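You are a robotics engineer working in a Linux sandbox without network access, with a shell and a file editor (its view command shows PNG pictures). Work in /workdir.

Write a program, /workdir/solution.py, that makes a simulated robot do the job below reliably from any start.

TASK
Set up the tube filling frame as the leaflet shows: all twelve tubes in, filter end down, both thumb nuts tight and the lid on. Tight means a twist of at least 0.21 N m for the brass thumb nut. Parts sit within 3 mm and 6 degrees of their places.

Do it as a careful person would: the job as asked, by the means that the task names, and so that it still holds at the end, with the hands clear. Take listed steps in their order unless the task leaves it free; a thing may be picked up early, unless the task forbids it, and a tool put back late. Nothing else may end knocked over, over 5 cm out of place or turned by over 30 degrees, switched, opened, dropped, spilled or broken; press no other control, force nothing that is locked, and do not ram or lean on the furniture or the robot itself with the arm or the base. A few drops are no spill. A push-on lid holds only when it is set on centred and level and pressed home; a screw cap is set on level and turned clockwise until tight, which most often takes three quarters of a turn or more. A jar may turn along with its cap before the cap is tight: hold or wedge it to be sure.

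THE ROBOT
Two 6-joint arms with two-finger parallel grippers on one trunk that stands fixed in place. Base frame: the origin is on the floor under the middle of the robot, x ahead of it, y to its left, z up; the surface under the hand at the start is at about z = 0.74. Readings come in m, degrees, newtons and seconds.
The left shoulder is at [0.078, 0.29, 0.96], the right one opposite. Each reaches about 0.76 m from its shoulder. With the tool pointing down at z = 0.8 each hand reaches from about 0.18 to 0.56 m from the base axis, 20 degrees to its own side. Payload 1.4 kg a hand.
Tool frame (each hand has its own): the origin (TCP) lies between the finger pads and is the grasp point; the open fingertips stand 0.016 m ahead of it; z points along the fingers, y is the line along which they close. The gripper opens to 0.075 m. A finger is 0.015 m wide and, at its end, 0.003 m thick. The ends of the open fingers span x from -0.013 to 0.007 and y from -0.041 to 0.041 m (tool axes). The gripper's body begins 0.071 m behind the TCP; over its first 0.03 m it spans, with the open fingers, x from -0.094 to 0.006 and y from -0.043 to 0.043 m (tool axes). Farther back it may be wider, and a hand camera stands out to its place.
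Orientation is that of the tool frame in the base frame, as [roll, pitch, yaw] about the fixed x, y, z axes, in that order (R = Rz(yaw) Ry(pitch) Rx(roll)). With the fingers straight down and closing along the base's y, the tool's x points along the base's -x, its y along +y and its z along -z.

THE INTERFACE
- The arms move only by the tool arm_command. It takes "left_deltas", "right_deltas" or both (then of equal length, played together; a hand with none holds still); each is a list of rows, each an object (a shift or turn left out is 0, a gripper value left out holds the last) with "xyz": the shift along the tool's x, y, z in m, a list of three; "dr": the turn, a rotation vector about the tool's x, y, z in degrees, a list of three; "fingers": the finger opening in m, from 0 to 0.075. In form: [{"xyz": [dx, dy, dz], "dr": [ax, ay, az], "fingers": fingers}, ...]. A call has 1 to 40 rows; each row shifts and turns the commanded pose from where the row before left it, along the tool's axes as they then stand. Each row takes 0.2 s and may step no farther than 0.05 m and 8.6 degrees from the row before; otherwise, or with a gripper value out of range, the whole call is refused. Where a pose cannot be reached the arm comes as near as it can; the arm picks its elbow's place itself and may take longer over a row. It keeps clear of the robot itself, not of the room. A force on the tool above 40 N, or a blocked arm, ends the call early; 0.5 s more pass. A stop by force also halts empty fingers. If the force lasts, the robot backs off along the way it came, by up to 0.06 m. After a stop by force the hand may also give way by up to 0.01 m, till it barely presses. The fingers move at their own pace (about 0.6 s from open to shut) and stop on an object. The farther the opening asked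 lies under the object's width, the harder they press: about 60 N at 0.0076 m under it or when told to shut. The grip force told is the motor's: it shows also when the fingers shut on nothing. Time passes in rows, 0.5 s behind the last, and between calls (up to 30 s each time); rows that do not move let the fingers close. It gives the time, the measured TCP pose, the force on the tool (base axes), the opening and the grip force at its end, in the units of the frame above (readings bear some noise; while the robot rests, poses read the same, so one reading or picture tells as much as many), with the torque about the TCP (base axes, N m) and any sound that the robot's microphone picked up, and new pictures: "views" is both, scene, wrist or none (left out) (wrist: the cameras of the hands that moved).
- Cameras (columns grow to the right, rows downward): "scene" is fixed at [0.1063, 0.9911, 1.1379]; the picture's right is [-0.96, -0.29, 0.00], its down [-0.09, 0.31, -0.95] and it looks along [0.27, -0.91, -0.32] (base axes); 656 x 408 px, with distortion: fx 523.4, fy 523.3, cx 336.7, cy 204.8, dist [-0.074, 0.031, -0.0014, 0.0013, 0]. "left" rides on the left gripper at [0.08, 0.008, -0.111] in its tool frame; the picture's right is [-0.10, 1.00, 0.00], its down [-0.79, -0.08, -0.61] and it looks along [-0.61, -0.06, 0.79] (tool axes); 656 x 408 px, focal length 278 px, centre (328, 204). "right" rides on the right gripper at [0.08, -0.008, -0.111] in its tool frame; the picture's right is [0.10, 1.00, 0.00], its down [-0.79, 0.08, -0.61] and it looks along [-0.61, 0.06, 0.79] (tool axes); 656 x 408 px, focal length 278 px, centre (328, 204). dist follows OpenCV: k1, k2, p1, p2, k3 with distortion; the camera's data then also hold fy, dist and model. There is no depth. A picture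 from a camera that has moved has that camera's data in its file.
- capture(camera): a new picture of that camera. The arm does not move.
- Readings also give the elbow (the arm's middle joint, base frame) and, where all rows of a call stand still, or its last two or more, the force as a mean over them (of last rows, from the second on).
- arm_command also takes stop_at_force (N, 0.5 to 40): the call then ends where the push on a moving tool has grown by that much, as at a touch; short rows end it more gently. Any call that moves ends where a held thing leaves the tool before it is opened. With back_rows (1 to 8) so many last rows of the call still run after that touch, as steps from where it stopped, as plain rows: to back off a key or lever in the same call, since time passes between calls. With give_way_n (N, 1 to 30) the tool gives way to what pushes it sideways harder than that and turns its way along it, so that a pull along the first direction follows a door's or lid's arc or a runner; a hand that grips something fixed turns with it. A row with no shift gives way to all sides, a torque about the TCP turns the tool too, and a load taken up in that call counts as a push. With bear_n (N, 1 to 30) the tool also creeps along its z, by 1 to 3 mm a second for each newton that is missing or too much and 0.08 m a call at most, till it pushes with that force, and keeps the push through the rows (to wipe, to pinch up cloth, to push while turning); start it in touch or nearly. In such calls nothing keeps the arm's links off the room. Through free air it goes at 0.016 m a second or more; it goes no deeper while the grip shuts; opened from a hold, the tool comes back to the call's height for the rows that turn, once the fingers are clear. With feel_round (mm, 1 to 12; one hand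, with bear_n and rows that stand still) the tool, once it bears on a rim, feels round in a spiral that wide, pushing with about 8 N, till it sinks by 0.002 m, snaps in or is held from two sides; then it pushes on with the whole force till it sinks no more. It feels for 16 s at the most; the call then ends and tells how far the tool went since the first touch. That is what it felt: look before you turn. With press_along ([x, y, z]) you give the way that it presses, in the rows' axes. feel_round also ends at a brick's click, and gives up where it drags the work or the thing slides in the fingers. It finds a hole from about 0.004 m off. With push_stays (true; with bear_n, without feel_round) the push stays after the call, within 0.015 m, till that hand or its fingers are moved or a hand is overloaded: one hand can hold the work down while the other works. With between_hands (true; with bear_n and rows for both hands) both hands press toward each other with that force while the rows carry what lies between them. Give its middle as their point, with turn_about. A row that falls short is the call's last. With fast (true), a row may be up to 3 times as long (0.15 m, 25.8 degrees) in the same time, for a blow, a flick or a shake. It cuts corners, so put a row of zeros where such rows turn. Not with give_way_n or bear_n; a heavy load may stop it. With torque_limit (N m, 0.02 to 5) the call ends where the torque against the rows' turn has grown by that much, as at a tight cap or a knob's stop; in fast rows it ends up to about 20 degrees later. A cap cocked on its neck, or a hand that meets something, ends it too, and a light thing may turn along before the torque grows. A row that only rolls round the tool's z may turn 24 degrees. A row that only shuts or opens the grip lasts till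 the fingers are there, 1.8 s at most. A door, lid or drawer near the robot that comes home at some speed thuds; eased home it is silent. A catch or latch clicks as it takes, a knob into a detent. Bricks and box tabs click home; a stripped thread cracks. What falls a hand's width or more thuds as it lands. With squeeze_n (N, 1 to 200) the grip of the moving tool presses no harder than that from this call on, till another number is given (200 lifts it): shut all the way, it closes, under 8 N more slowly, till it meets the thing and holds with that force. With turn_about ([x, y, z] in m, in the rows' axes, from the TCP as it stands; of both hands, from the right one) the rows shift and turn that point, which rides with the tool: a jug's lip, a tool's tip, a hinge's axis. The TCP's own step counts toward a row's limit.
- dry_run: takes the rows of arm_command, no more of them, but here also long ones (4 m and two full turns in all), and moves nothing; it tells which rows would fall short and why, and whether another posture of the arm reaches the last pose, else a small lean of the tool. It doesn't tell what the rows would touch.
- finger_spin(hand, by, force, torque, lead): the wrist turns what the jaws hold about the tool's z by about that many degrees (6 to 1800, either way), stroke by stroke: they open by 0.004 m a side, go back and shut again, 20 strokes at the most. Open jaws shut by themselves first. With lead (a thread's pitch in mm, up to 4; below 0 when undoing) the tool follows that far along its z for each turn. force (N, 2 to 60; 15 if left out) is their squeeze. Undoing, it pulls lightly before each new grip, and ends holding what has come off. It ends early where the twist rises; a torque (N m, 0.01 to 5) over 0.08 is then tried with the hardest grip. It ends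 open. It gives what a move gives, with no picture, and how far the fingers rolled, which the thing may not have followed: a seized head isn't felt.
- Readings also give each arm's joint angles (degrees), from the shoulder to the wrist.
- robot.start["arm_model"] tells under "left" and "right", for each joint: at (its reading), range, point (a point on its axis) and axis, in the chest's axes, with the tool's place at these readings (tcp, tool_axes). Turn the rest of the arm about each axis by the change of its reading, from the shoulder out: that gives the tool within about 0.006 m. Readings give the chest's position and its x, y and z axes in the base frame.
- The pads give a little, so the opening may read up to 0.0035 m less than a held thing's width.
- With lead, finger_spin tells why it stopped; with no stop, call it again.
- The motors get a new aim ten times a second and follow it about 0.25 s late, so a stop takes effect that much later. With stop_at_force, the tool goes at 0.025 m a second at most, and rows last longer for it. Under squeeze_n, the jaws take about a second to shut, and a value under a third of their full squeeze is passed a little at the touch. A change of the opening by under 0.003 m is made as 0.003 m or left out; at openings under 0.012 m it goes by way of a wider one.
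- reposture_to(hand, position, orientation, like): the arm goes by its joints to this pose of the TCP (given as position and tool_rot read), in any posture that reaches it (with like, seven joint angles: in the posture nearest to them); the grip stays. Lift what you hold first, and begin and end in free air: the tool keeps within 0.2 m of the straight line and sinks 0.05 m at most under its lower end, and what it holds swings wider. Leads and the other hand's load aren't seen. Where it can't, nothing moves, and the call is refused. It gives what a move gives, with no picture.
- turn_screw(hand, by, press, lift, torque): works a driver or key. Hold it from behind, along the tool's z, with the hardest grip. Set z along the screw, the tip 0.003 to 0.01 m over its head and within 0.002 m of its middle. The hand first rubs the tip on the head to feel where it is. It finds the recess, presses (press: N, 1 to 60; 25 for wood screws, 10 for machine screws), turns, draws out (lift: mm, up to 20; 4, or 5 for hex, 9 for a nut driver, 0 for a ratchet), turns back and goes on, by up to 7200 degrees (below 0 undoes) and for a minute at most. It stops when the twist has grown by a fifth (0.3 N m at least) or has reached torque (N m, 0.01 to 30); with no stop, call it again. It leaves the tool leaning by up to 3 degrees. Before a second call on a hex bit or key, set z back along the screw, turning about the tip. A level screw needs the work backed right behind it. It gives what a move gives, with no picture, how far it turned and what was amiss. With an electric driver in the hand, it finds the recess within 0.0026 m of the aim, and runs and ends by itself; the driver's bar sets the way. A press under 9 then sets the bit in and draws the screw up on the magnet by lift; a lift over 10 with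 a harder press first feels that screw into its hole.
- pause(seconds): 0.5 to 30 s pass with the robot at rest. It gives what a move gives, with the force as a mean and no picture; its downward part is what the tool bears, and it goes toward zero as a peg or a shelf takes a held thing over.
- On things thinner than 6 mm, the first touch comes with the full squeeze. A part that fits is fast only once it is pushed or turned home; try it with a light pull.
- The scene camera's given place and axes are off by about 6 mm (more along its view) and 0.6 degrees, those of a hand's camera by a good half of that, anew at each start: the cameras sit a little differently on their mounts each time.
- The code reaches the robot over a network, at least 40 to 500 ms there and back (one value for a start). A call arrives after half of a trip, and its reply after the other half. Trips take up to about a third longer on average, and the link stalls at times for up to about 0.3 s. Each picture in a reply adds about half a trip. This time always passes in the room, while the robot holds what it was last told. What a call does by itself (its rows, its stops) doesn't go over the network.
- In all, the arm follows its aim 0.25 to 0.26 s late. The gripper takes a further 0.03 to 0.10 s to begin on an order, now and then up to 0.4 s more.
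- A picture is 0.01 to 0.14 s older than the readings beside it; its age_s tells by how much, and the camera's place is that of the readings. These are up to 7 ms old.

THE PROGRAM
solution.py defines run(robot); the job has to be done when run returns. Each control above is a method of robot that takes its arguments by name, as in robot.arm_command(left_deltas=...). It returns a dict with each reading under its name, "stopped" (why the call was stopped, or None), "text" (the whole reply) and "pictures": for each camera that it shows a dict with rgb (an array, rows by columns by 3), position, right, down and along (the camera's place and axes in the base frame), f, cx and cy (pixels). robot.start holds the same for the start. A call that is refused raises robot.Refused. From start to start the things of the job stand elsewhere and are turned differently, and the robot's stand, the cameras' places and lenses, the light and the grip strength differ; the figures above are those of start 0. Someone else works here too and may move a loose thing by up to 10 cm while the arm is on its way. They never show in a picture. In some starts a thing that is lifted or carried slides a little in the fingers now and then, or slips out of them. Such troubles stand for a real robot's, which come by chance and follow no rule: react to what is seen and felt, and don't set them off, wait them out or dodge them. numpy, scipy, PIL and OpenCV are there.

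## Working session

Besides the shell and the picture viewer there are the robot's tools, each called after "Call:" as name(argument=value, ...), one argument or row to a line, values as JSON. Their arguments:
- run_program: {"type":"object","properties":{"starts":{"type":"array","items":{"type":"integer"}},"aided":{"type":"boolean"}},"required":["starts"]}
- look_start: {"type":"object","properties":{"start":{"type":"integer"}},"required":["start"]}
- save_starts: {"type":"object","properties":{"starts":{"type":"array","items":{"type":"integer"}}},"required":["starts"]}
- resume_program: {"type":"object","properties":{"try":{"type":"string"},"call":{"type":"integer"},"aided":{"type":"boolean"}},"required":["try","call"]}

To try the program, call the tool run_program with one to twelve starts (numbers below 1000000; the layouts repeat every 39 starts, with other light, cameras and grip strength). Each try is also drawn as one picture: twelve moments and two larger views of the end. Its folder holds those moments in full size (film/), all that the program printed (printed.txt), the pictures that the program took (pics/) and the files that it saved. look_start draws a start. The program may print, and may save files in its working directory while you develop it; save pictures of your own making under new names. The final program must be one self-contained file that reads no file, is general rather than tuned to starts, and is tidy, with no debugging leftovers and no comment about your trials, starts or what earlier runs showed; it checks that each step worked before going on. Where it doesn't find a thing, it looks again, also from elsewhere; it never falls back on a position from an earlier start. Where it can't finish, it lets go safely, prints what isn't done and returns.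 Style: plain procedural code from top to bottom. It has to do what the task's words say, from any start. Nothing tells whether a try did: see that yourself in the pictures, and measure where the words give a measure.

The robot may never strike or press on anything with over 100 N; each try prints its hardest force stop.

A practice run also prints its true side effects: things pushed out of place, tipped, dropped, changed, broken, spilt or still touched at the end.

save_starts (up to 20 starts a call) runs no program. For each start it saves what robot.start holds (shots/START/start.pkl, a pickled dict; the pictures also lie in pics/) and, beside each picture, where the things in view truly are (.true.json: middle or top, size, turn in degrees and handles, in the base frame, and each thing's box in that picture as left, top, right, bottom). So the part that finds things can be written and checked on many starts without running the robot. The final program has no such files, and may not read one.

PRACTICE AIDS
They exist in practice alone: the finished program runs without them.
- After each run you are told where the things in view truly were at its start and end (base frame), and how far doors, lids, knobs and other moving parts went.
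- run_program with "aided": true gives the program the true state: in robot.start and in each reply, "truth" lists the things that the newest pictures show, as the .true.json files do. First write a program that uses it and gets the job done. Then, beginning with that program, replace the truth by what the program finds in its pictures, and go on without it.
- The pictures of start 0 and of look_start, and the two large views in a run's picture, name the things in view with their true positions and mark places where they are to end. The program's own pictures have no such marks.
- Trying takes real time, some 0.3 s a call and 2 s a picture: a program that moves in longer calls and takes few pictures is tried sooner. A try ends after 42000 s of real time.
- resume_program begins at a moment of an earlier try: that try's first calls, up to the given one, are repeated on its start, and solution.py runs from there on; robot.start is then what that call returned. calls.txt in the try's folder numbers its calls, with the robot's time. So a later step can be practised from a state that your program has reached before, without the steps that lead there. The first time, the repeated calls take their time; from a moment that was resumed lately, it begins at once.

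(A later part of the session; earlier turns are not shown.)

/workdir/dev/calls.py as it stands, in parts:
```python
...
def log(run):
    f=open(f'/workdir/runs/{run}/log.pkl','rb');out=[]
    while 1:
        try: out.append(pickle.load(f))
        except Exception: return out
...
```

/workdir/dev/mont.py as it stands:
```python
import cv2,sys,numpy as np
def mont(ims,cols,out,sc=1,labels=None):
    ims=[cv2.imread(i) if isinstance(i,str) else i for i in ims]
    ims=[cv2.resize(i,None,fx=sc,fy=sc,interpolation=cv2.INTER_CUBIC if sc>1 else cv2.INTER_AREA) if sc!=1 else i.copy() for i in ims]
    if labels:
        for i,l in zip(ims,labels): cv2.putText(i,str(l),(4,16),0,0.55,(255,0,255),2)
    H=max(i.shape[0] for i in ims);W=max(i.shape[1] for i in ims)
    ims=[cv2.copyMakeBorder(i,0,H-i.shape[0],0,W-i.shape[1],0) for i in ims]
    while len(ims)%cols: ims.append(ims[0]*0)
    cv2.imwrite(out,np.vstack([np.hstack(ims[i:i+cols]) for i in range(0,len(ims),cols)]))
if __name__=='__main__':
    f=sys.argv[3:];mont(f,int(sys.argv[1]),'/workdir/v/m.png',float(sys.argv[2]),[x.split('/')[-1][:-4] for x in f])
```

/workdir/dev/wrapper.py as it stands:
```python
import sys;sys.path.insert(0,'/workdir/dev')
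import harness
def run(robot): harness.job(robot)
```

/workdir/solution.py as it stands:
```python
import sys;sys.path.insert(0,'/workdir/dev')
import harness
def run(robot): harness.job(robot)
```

```bash
cd /workdir/dev; export PYTHONPATH=.:$PYTHONPATH; grep -n -B12 -A12 "RAISE" ../runs/047_start315/trace.txt | cut -c1-210; echo; grep -n -B8 -A8 "RAISE" ../runs/047_start323/trace.txt | cut -c1-210; cat calls.py
```

```text
462-c572 p218 t1125       see l 7 bad:   held nut 1 ok [337.4 -22.9 142.7]
463-c572 p218 t1125      err nut [ 0.1 -0.1 -9.4] side 0.2 top -9.4 F [-4.5 -0.6  0.3]
464-c572 p218 t1125     err nut [ 0.1 -0.1 -9.4] side 0.2 top -9.4 F [-4.5 -0.6  0.3]
465-c573 p218 t1126    let_go right nut 1 base <337,-23,142> #6
466-c575 p219 t1130      see r 8 bad:  
467-c575 p219 t1130  persist advance nut 2
468-c575 p219 t1130   pick right nut 2 (<-6,4,30>,<-6,4,30>)
469-c576 p220 t1135     see r 1 bad:  
470-c582 p220 t1143    grip right nut 2
471-c583 p220 t1147     = None open 27.0 grip 16.1 F [-4.5, -3.0, 2.2] T [-0.08, 0.06, -0.04]
472-c586 p222 t1152     see r 0 bad: nut2  held nut 2 BAD [675.8  15.7  91. ]
473-c587 p223 t1156     see l 3 bad: nut2  held nut 2 BAD [675.9  17.4  94.2]
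474:c587 p223 t1156    RAISE the nut doesn't sit in the hand as it should
475-c587 p223 t1156   PRINT Trying again: the nut doesn't sit in the hand as i
476-c587 p223 t1156   recover
477-c589 p223 t1160   put_in_frame right nut 2
478-c589 p223 t1160   put_on_table right nut 2 {}
479-c590 p224 t1163     see r 3 bad: nut2  held nut 2 BAD [578.7  23.3  87. ]
480-c592 p224 t1169    let_go right nut 2 None <578,24,0> #6
481-c594 p225 t1172      see r 4 bad:  
482-c594 p225 t1172   pick left nut 2 (<-4,4,32>,<-4,4,32>)
483-c596 p226 t1181     see l 3 bad:  
484-c603 p226 t1191    grip left nut 2
485-c604 p226 t1194     = None open 27.3 grip 16.1 F [-0.6, 0.2, 1.1] T [-0.04, 0.07, -0.02]
486-c606 p227 t1198     see l 3 bad:   held nut 2 ok [577.6  25.3 127.6]

412-c521 p190 t1154      err tray [ -0.4   0.7 -12.7] side 1.2 top -12.0 F [ 0.   0.4 -1.4]
413-c521 p190 t1154     err tray [ -0.4   0.7 -12.7] side 1.2 top -12.0 F [ 0.   0.4 -1.4]
414-c522 p190 t1157    let_go right tray base <419,72,126> #6
415-c524 p191 t1162      see r 3 bad:  
416-c524 p191 t1162  persist advance nut 1
417-c524 p191 t1162   pick right nut 1 (<2,3,32>,<2,3,32>)
418-c526 p192 t1167     see r 13 bad: t4 t6 
419-c529 p192 t1173    grip right nut 1
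420:c531 p192 t1180     RAISE the fingers met 0 mm instead of the nut
421-c531 p192 t1180   PRINT Trying again: the fingers met 0 mm instead of the 
422-c531 p192 t1180   recover
423-c533 p192 t1183   locate nut 1
424-c533 p192 t1183    confirm nut 1
425-c534 p193 t1186     detect ({}) nut 1 [ 333.6 -180.6] 130 (<-15,0,9>,<-13,-7,9>,<-8,-13,9>,<-0,-15,9>)
426-c534 p193 t1186      = 0.89
427-c534 p193 t1186      see r 13 bad: t4 t6 
428-c534 p193 t1186   pick right nut 1 (<-1,-3,32>,<-1,-3,32>)
"""python3 calls.py RUN FROM TO: per call true tool pose estimate is not stored; prints readings"""
import sys,pickle,numpy as np
np.set_printoptions(precision=1,suppress=True,linewidth=200)
def log(run):
    f=open(f'/workdir/runs/{run}/log.pkl','rb');out=[]
    while 1:
        try: out.append(pickle.load(f))
        except Exception: return out
if __name__=='__main__':
  for e in log(sys.argv[1]):
    if int(sys.argv[2])<=e['n']<=int(sys.argv[3]):
        a,r=e['args'],e['reply'];hs=[h for h in('left','right') if h+'_deltas' in a] or [a.get('camera') or a.get('hand')];h=hs[0];rows=a.get(h+'_deltas',[])
        if h+'_position' not in r: continue
        print(e['n'],h[0],len(rows),{k:v for k,v in a.items() if 'deltas' not in k and v!='none'} or '',np.array(r[h+'_position'])*1000-(0,0,740),np.array(r[h+'_tool_rot']).round(),'F',r[h+'_contact_force'],'T',r[h+'_torque'],'o%.1f'%(r[h+'_opening']*1000),r[h+'_finger_force'],(r['stopped'] or '')[:40])
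```

```bash
cd /workdir/dev; export PYTHONPATH=.:$PYTHONPATH; python3 calls.py 047_start325 468 492 | cut -c1-200; sed -n 418,440p ../runs/047_start325/trace.txt | cut -c1-160; echo; python3 calls.py 047_start326 50 65 | cut -c1-200; cat > t85.py <<'EOF'
import sys,glob,os
from calls import *
# final pushes (stop_at_force=28) : force at end, stopped
for run in sorted(glob.glob('/workdir/runs/047_*')):
    run=os.path.basename(run);o=[]
    for e in log(run):
        a,r=e['args'],e['reply']
        if a.get('stop_at_force'):
            h='left' if 'left_deltas' in a else 'right';o.append(f"{r[h+'_contact_force'][2]:.0f}"+('!' if r['stopped'] else ''))
    print(run,' '.join(o))
EOF
python3 t85.py
```

```text
469 l 11 {'views': 'wrist'} [388.1 236.  166.3] [178.  48. 179.] F [-1.4, -0.3, -2.9] T [0.04, 0.23, 0.04] o55.9 52.0 
470 r 8 {'views': 'wrist'} [339.5  22.5 237.7] [-174.   43.  -62.] F [-0.7, -0.9, -1.1] T [-0.05, -0.02, -0.03] o0.0 9.5 
472 l 7 {'stop_at_force': 28} [387.5 236.5 161.2] [177.  49. 179.] F [-8.7, 1.1, 4.7] T [0.02, -0.31, 0.08] o55.9 52.0 stopped in row 6 (left hand): the force 
473 l 7  [394.7 233.9 221.1] [178.  51. 180.] F [1.8, -0.6, -5.9] T [-0.03, 0.11, -0.01] o55.9 51.3 
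474 r 2  [339.4  21.9 238. ] [-174.   43.  -62.] F [-0.5, -0.6, -0.6] T [-0.03, 0.01, 0.0] o0.0 9.2 
475 l 4 {'views': 'wrist'} [390.1 237.1 206. ] [178.  49. 180.] F [1.2, 0.2, -1.6] T [0.06, 0.21, 0.02] o55.9 51.8 
476 r 9 {'views': 'wrist'} [466.   34.1 272.4] [-175.   50.  -92.] F [-5.7, -2.9, -1.9] T [0.0, 0.03, 0.08] o0.0 10.2 
477 l 6  [388.6 235.7 187.8] [178.  49. 180.] F [0.5, 0.4, -0.7] T [0.03, 0.23, -0.06] o55.9 52.2 
478 l 2  [389.7 237.4 184.8] [178.  49. 180.] F [-1.8, -0.2, -0.7] T [0.07, 0.21, -0.01] o55.9 52.1 
479 l 1  [389.2 235.7 181.9] [178.  48. 180.] F [-4.5, 2.4, -5.2] T [0.02, 0.2, -0.02] o55.9 52.2 
480 l 4  [388.9 236.9 183.7] [178.  49. 180.] F [2.5, -2.4, -3.2] T [0.03, 0.25, 0.07] o55.9 51.9 
481 l 1  [388.7 235.5 181. ] [178.  49. 179.] F [-4.4, 1.1, -3.7] T [-0.01, 0.22, 0.01] o55.9 51.9 
482 l 1  [390.9 236.2 184.2] [178.  49. 180.] F [0.3, -0.2, -5.7] T [0.01, 0.18, 0.01] o55.9 51.3 
484 r 7 {'views': 'wrist'} [453.   21.2 275.3] [-176.   36.  -94.] F [-7.0, -3.4, -3.7] T [0.05, 0.01, 0.0] o0.0 9.7 
485 l 1  [388.2 236.8 183.2] [178.  49. 180.] F [3.3, -1.0, -3.7] T [-0.01, 0.19, 0.02] o55.9 52.5 
487 l 1  [389.1 235.7 181.9] [178.  49. 180.] F [-3.8, 2.4, -5.3] T [0.02, 0.17, 0.03] o55.9 51.4 
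489 l 11 {'views': 'wrist'} [388.8 236.9 172.6] [177.  50. 179.] F [-23.0, 2.3, 27.3] T [-0.09, 0.34, -0.1] o55.9 51.8 
490 r 5 {'views': 'wrist'} [441.5  39.9 315.2] [-176.   42.  -97.] F [6.5, 4.6, 4.1] T [-0.11, -0.01, 0.0] o0.0 9.5 
491 l 5  [389.9 237.2 181.6] [178.  50. 179.] F [1.4, -0.8, -7.6] T [0.0, 0.03, 0.05] o55.9 52.4 
492 l 5  [386.6 234.7 177.7] [178.  50. 178.] F [4.2, -0.3, -2.2] T [-0.02, 0.23, 0.04] o55.9 51.5 
c483 p199 t1045      see l 3 bad:   held tray ok [418.8 234.4 156.5]
c483 p199 t1045     watch_over left tray <0,0,125>
c484 p200 t1048       see r 20 bad:   held tray ok [419.8 234.2 157.2]
c486 p201 t1049      see l 3 bad:   held tray ok [416.7 235.2 155.5]
c488 p202 t1050      see l 3 bad:   held tray ok [417.6 234.5 154.5]
c488 p202 t1050      err tray [0.6 0.1 3. ] side 0.7 top 3.7 F [-4.2  1.7 -5.3]
c489 p203 t1054      see l 3 bad: s1  held tray ok [417.8 236.9 146. ]
c489 p203 t1054     watch_over left tray <0,0,125>
c490 p204 t1056       see r 19 bad:   held tray ok [418.6 236.9 150. ]
c490 p204 t1056      err tray [ 1.2  2.5 -1.4] side 4.2 top -0.6 F [-24.1  -2.   27.4]
c496 p205 t1064      see l 4 bad:   held tray ok [414.5 234.3 151.3]
c496 p205 t1064     watch_over left tray <0,0,125>
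c497 p206 t1067       see r 18 bad:   held tray ok [415.9 233.8 151.5]
c501 p207 t1072      see l 4 bad:   held tray ok [416.1 234.4 155.3]
c501 p207 t1072      err tray [-0.5 -0.3  3.9] side 0.8 top 4.5 F [ 0.9  1.4 -6.5]
c502 p208 t1076      see l 3 bad: s1  held tray ok [414.1 234.3 137.6]
c502 p208 t1076     watch_over left tray <0,0,125>
c503 p209 t1078       see r 18 bad:   held tray ok [414.9 233.9 137. ]
c503 p209 t1078      err tray [ -1.6  -1.1 -14.4] side 2.0 top -13.3 F [-1.4  0.5 -1.7]
c503 p209 t1078     err tray [ -1.6  -1.1 -14.4] side 2.0 top -13.3 F [-1.4  0.5 -1.7]
c504 p209 t1081    let_go left tray base <417,235,125> #6
c506 p210 t1085      see l 3 bad:  
c506 p210 t1085  persist advance nut 1

50 l 1  [562.8 133.3  99.5] [-174.   39.  170.] F [-3.5, 1.2, 0.9] T [0.03, 0.07, 0.03] o32.2 0.0 
51 l 6 {'squeeze_n': 200} [562.9 133.4  99.1] [-174.   39.  170.] F [-5.8, 2.3, 2.2] T [-0.01, -0.12, 0.06] o7.7 53.4 
52 l 6  [564.8 133.9 105. ] [-174.   40.  170.] F [10.6, -4.0, -15.1] T [-0.07, -0.05, 0.07] o7.7 53.1 
53 l 6  [563.3 133.1 115.7] [-174.   39.  169.] F [7.3, -4.8, -18.0] T [0.34, -0.2, 0.07] o7.7 53.3 
54 l 6  [549.  142.1 113.4] [-175.   42.  171.] F [9.1, -2.9, -15.7] T [0.13, -0.03, -0.11] o7.7 53.0 
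55 l 6  [542.6 145.  121.6] [-175.   44.  171.] F [4.8, 2.8, -3.5] T [0.06, 0.05, 0.0] o12.0 2.0 
56 l 6  [541.7 146.4 119.6] [-175.   45.  170.] F [6.2, 3.7, 2.7] T [0.04, 0.2, 0.1] o6.5 53.0 
57 l 6  [538.8 146.1 116.3] [-175.   45.  170.] F [3.4, 6.2, 6.9] T [-0.08, -0.09, 0.0] o6.5 53.1 
58 l 6  [532.9 145.8 116.2] [-175.   45.  170.] F [16.3, 7.4, 5.7] T [-0.04, 0.12, -0.13] o6.5 53.7 
59 l 6  [522.7 147.1 112.1] [-175.   42.  170.] F [15.3, 7.3, 7.3] T [-0.09, -0.07, -0.09] o6.5 53.1 
60 l 6  [505.2 149.3 109.2] [-174.   41.  170.] F [16.5, 9.6, 9.1] T [0.01, 0.02, -0.17] o6.7 53.6 
61 l 4  [502.9 149.7 108.9] [-174.   42.  170.] F [18.4, 10.5, 13.2] T [-0.08, 0.13, -0.25] o6.7 53.5 
62 l 4  [513.1 151.8 115.4] [-175.   44.  170.] F [1.3, 2.9, 8.3] T [-0.09, 0.14, -0.07] o6.7 53.0 stopped in row 4 (left hand): the arm wa
63 l 4  [507.6 149.9 110.8] [-174.   43.  170.] F [-0.5, 0.0, 1.4] T [0.07, -0.05, 0.02] o31.7 0.1 
64 l 9  [502.1 148.6 199.4] [-174.   40.  169.] F [-0.1, 0.3, -2.9] T [-0.02, -0.08, 0.03] o31.7 0.0 
65 r 2  [422.6 -28.  211.8] [ 178.   40. -152.] F [0.2, 0.2, -1.4] T [-0.01, 0.01, -0.02] o31.7 0.0 
047_start313 1 -2 2 2 1 2 2 2 1 2 2 2 1 3 7 1 2 4 7 12
047_start314 1 -1 2 2 2 2 1 2 1 2
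047_start315 1 -2 2 1 2 1 2 2 2 2 1 2 1 5 4 2 -2 3 11 10
047_start317 0 -2 2 2 2 2 3 3 2 2 3 2 2 2 2 3 1 7 2 10
047_start318 2 -1 2 2 2 2 2 -0 1 2 2 2 3 3 0 1 6 9 2 11
047_start320 -0 -2 3 1 1 2 1 2 1 3 2 0 2 1 2 2 4 6 -1 8
047_start321 1 -1 2 -0 1 1 1 2 3 2 3 2 2 2 6 2 6 9 0 10
047_start322 2 -1 1 0 2 2 2 3 2 2 1 2 2 2 2 2 4 9 3 9
047_start323 0 -2 2 1 3 2 3 2 2 2 2 0 2 1 1 1 2 3 10 11
047_start325 1 -2 1 2 2 2 2 1 2 2 2 2 2 2 2 2 5! 3 9 5 14
047_start326 1 -2 2 2 2 2 2 1 3 1 3 2 2 3 2 2 2 3 3 9
047_start345 1 -1 2 2 2 2 2 2 2 2 2 2 2 2 1 2 -2 5 3 12
```

```bash
cd /workdir/dev; export PYTHONPATH=.:$PYTHONPATH; cat ends.py; python3 ends.py 047; (python3 sim.py 047_start314 047_start313 047_start315 > /tmp/a.txt 2>&1 &); python3 sim.py 047_start318 047_start323 047_start326 > /tmp/b.txt 2>&1; sleep 10; cat /tmp/a.txt /tmp/b.txt | cut -c1-400; python3 ends.py 047
```

```text
"""ends.py PREFIX: the end of each try, enlarged about the frame"""
import sys,glob,cv2,numpy as np,os
from mont import mont
ims=[]
for d in sorted(glob.glob(f'/workdir/runs/{sys.argv[1]}*')):
    im=cv2.imread(sorted(glob.glob(d+'/film/*.png'))[-1]);h=cv2.cvtColor(im,cv2.COLOR_BGR2HSV).astype(int)
    blue=(abs(h[...,0]-112)<10)&(h[...,1]>90)&(h[...,2]>40);yel=(abs(h[...,0]-24)<6)&(h[...,1]>170)&(h[...,2]>130)
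    red=((h[...,0]<6)|(h[...,0]>172))&(h[...,1]>130)
    k=lambda a,w,hh:cv2.blur(a.astype(np.float32),(w,hh))
    s=np.sqrt(k(blue,30,14)*k(red,30,14))*(np.roll(k(yel,80,40),50,0)+.002);y,x=np.unravel_index(s.argmax(),s.shape)
    x=np.clip(x,110,im.shape[1]-110);y=np.clip(y,105,im.shape[0]-35)
    c=cv2.resize(im[y-105:y+35,x-110:x+110],None,fx=1.7,fy=1.7,interpolation=cv2.INTER_CUBIC);cv2.putText(c,d.split('start')[-1],(3,16),0,.6,(0,0,255),2);ims.append(c)
mont(ims,4,'/workdir/v/m.png');print(im.shape)
(400, 640, 3)
047_start314 27s 253M 419c stage:lnut 1 tow:base48 st1.6 stage:lblock tow:pad144 l:pad(drop5) l:block r:sleeve 1 r:sleeve 2(drop5) r:tray l:nut 1 r:nut 2 l40 l40 l:lid
047_start313 19s 267M 386c tow:base96 st2.1 tow:pad96 l:pad(drop5) l:block r:sleeve 1 r:sleeve 2 r:tray l:nut 1 r:nut 2 l40 l36 l:lid
047_start315 27s 267M 425c stage:rlid stage:lsleeve 2 tow:base192 st2.7 tow:pad120 l:pad(drop29) l:block r:sleeve 1 l:sleeve 2 r:tray r:nut 1 l:nut 2 r40 l31 r:lid
047_start318 28s 279M 429c stage:rlid tow:base168 st5.3 tow:pad168 tow:pad96 l:pad(drop22) l:block(drop28) r:sleeve 1 l:sleeve 2 tow:tray240 r:tray r:nut 1 r:nut 2 r40 r40 r:lid
047_start323 26s 285M 424c stage:lpad tow:base96 tow:base96 st3.9 l:pad(drop17) l:block r:sleeve 1 l:sleeve 2 tow:tray168 r:tray r:nut 1 r:nut 2 r40 l27 r:lid
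047_start326 29s 293M 454c stage:rnut 1 tow:base144 tow:base96 st2.1 tow:pad168 tow:pad192 l:pad(drop23) l:block(drop5) r:sleeve 1 r:sleeve 2 tow:tray96 r:tray r:nut 1 r:nut 2 r40 l40 r:lid
(400, 640, 3)
```

View /workdir/v/m.png

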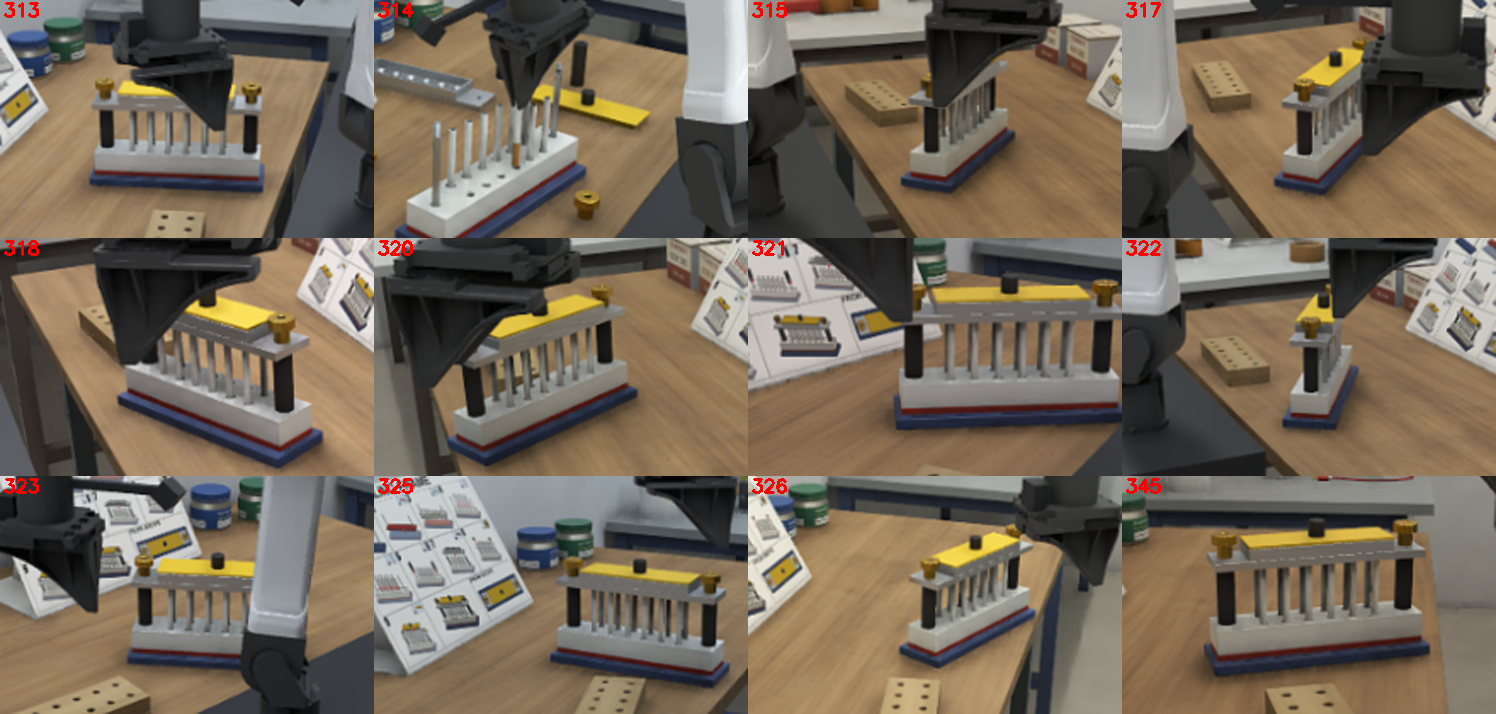

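```bash
cd /workdir; cp dev/wrapper.py solution.py
```

```text
(no output)
```

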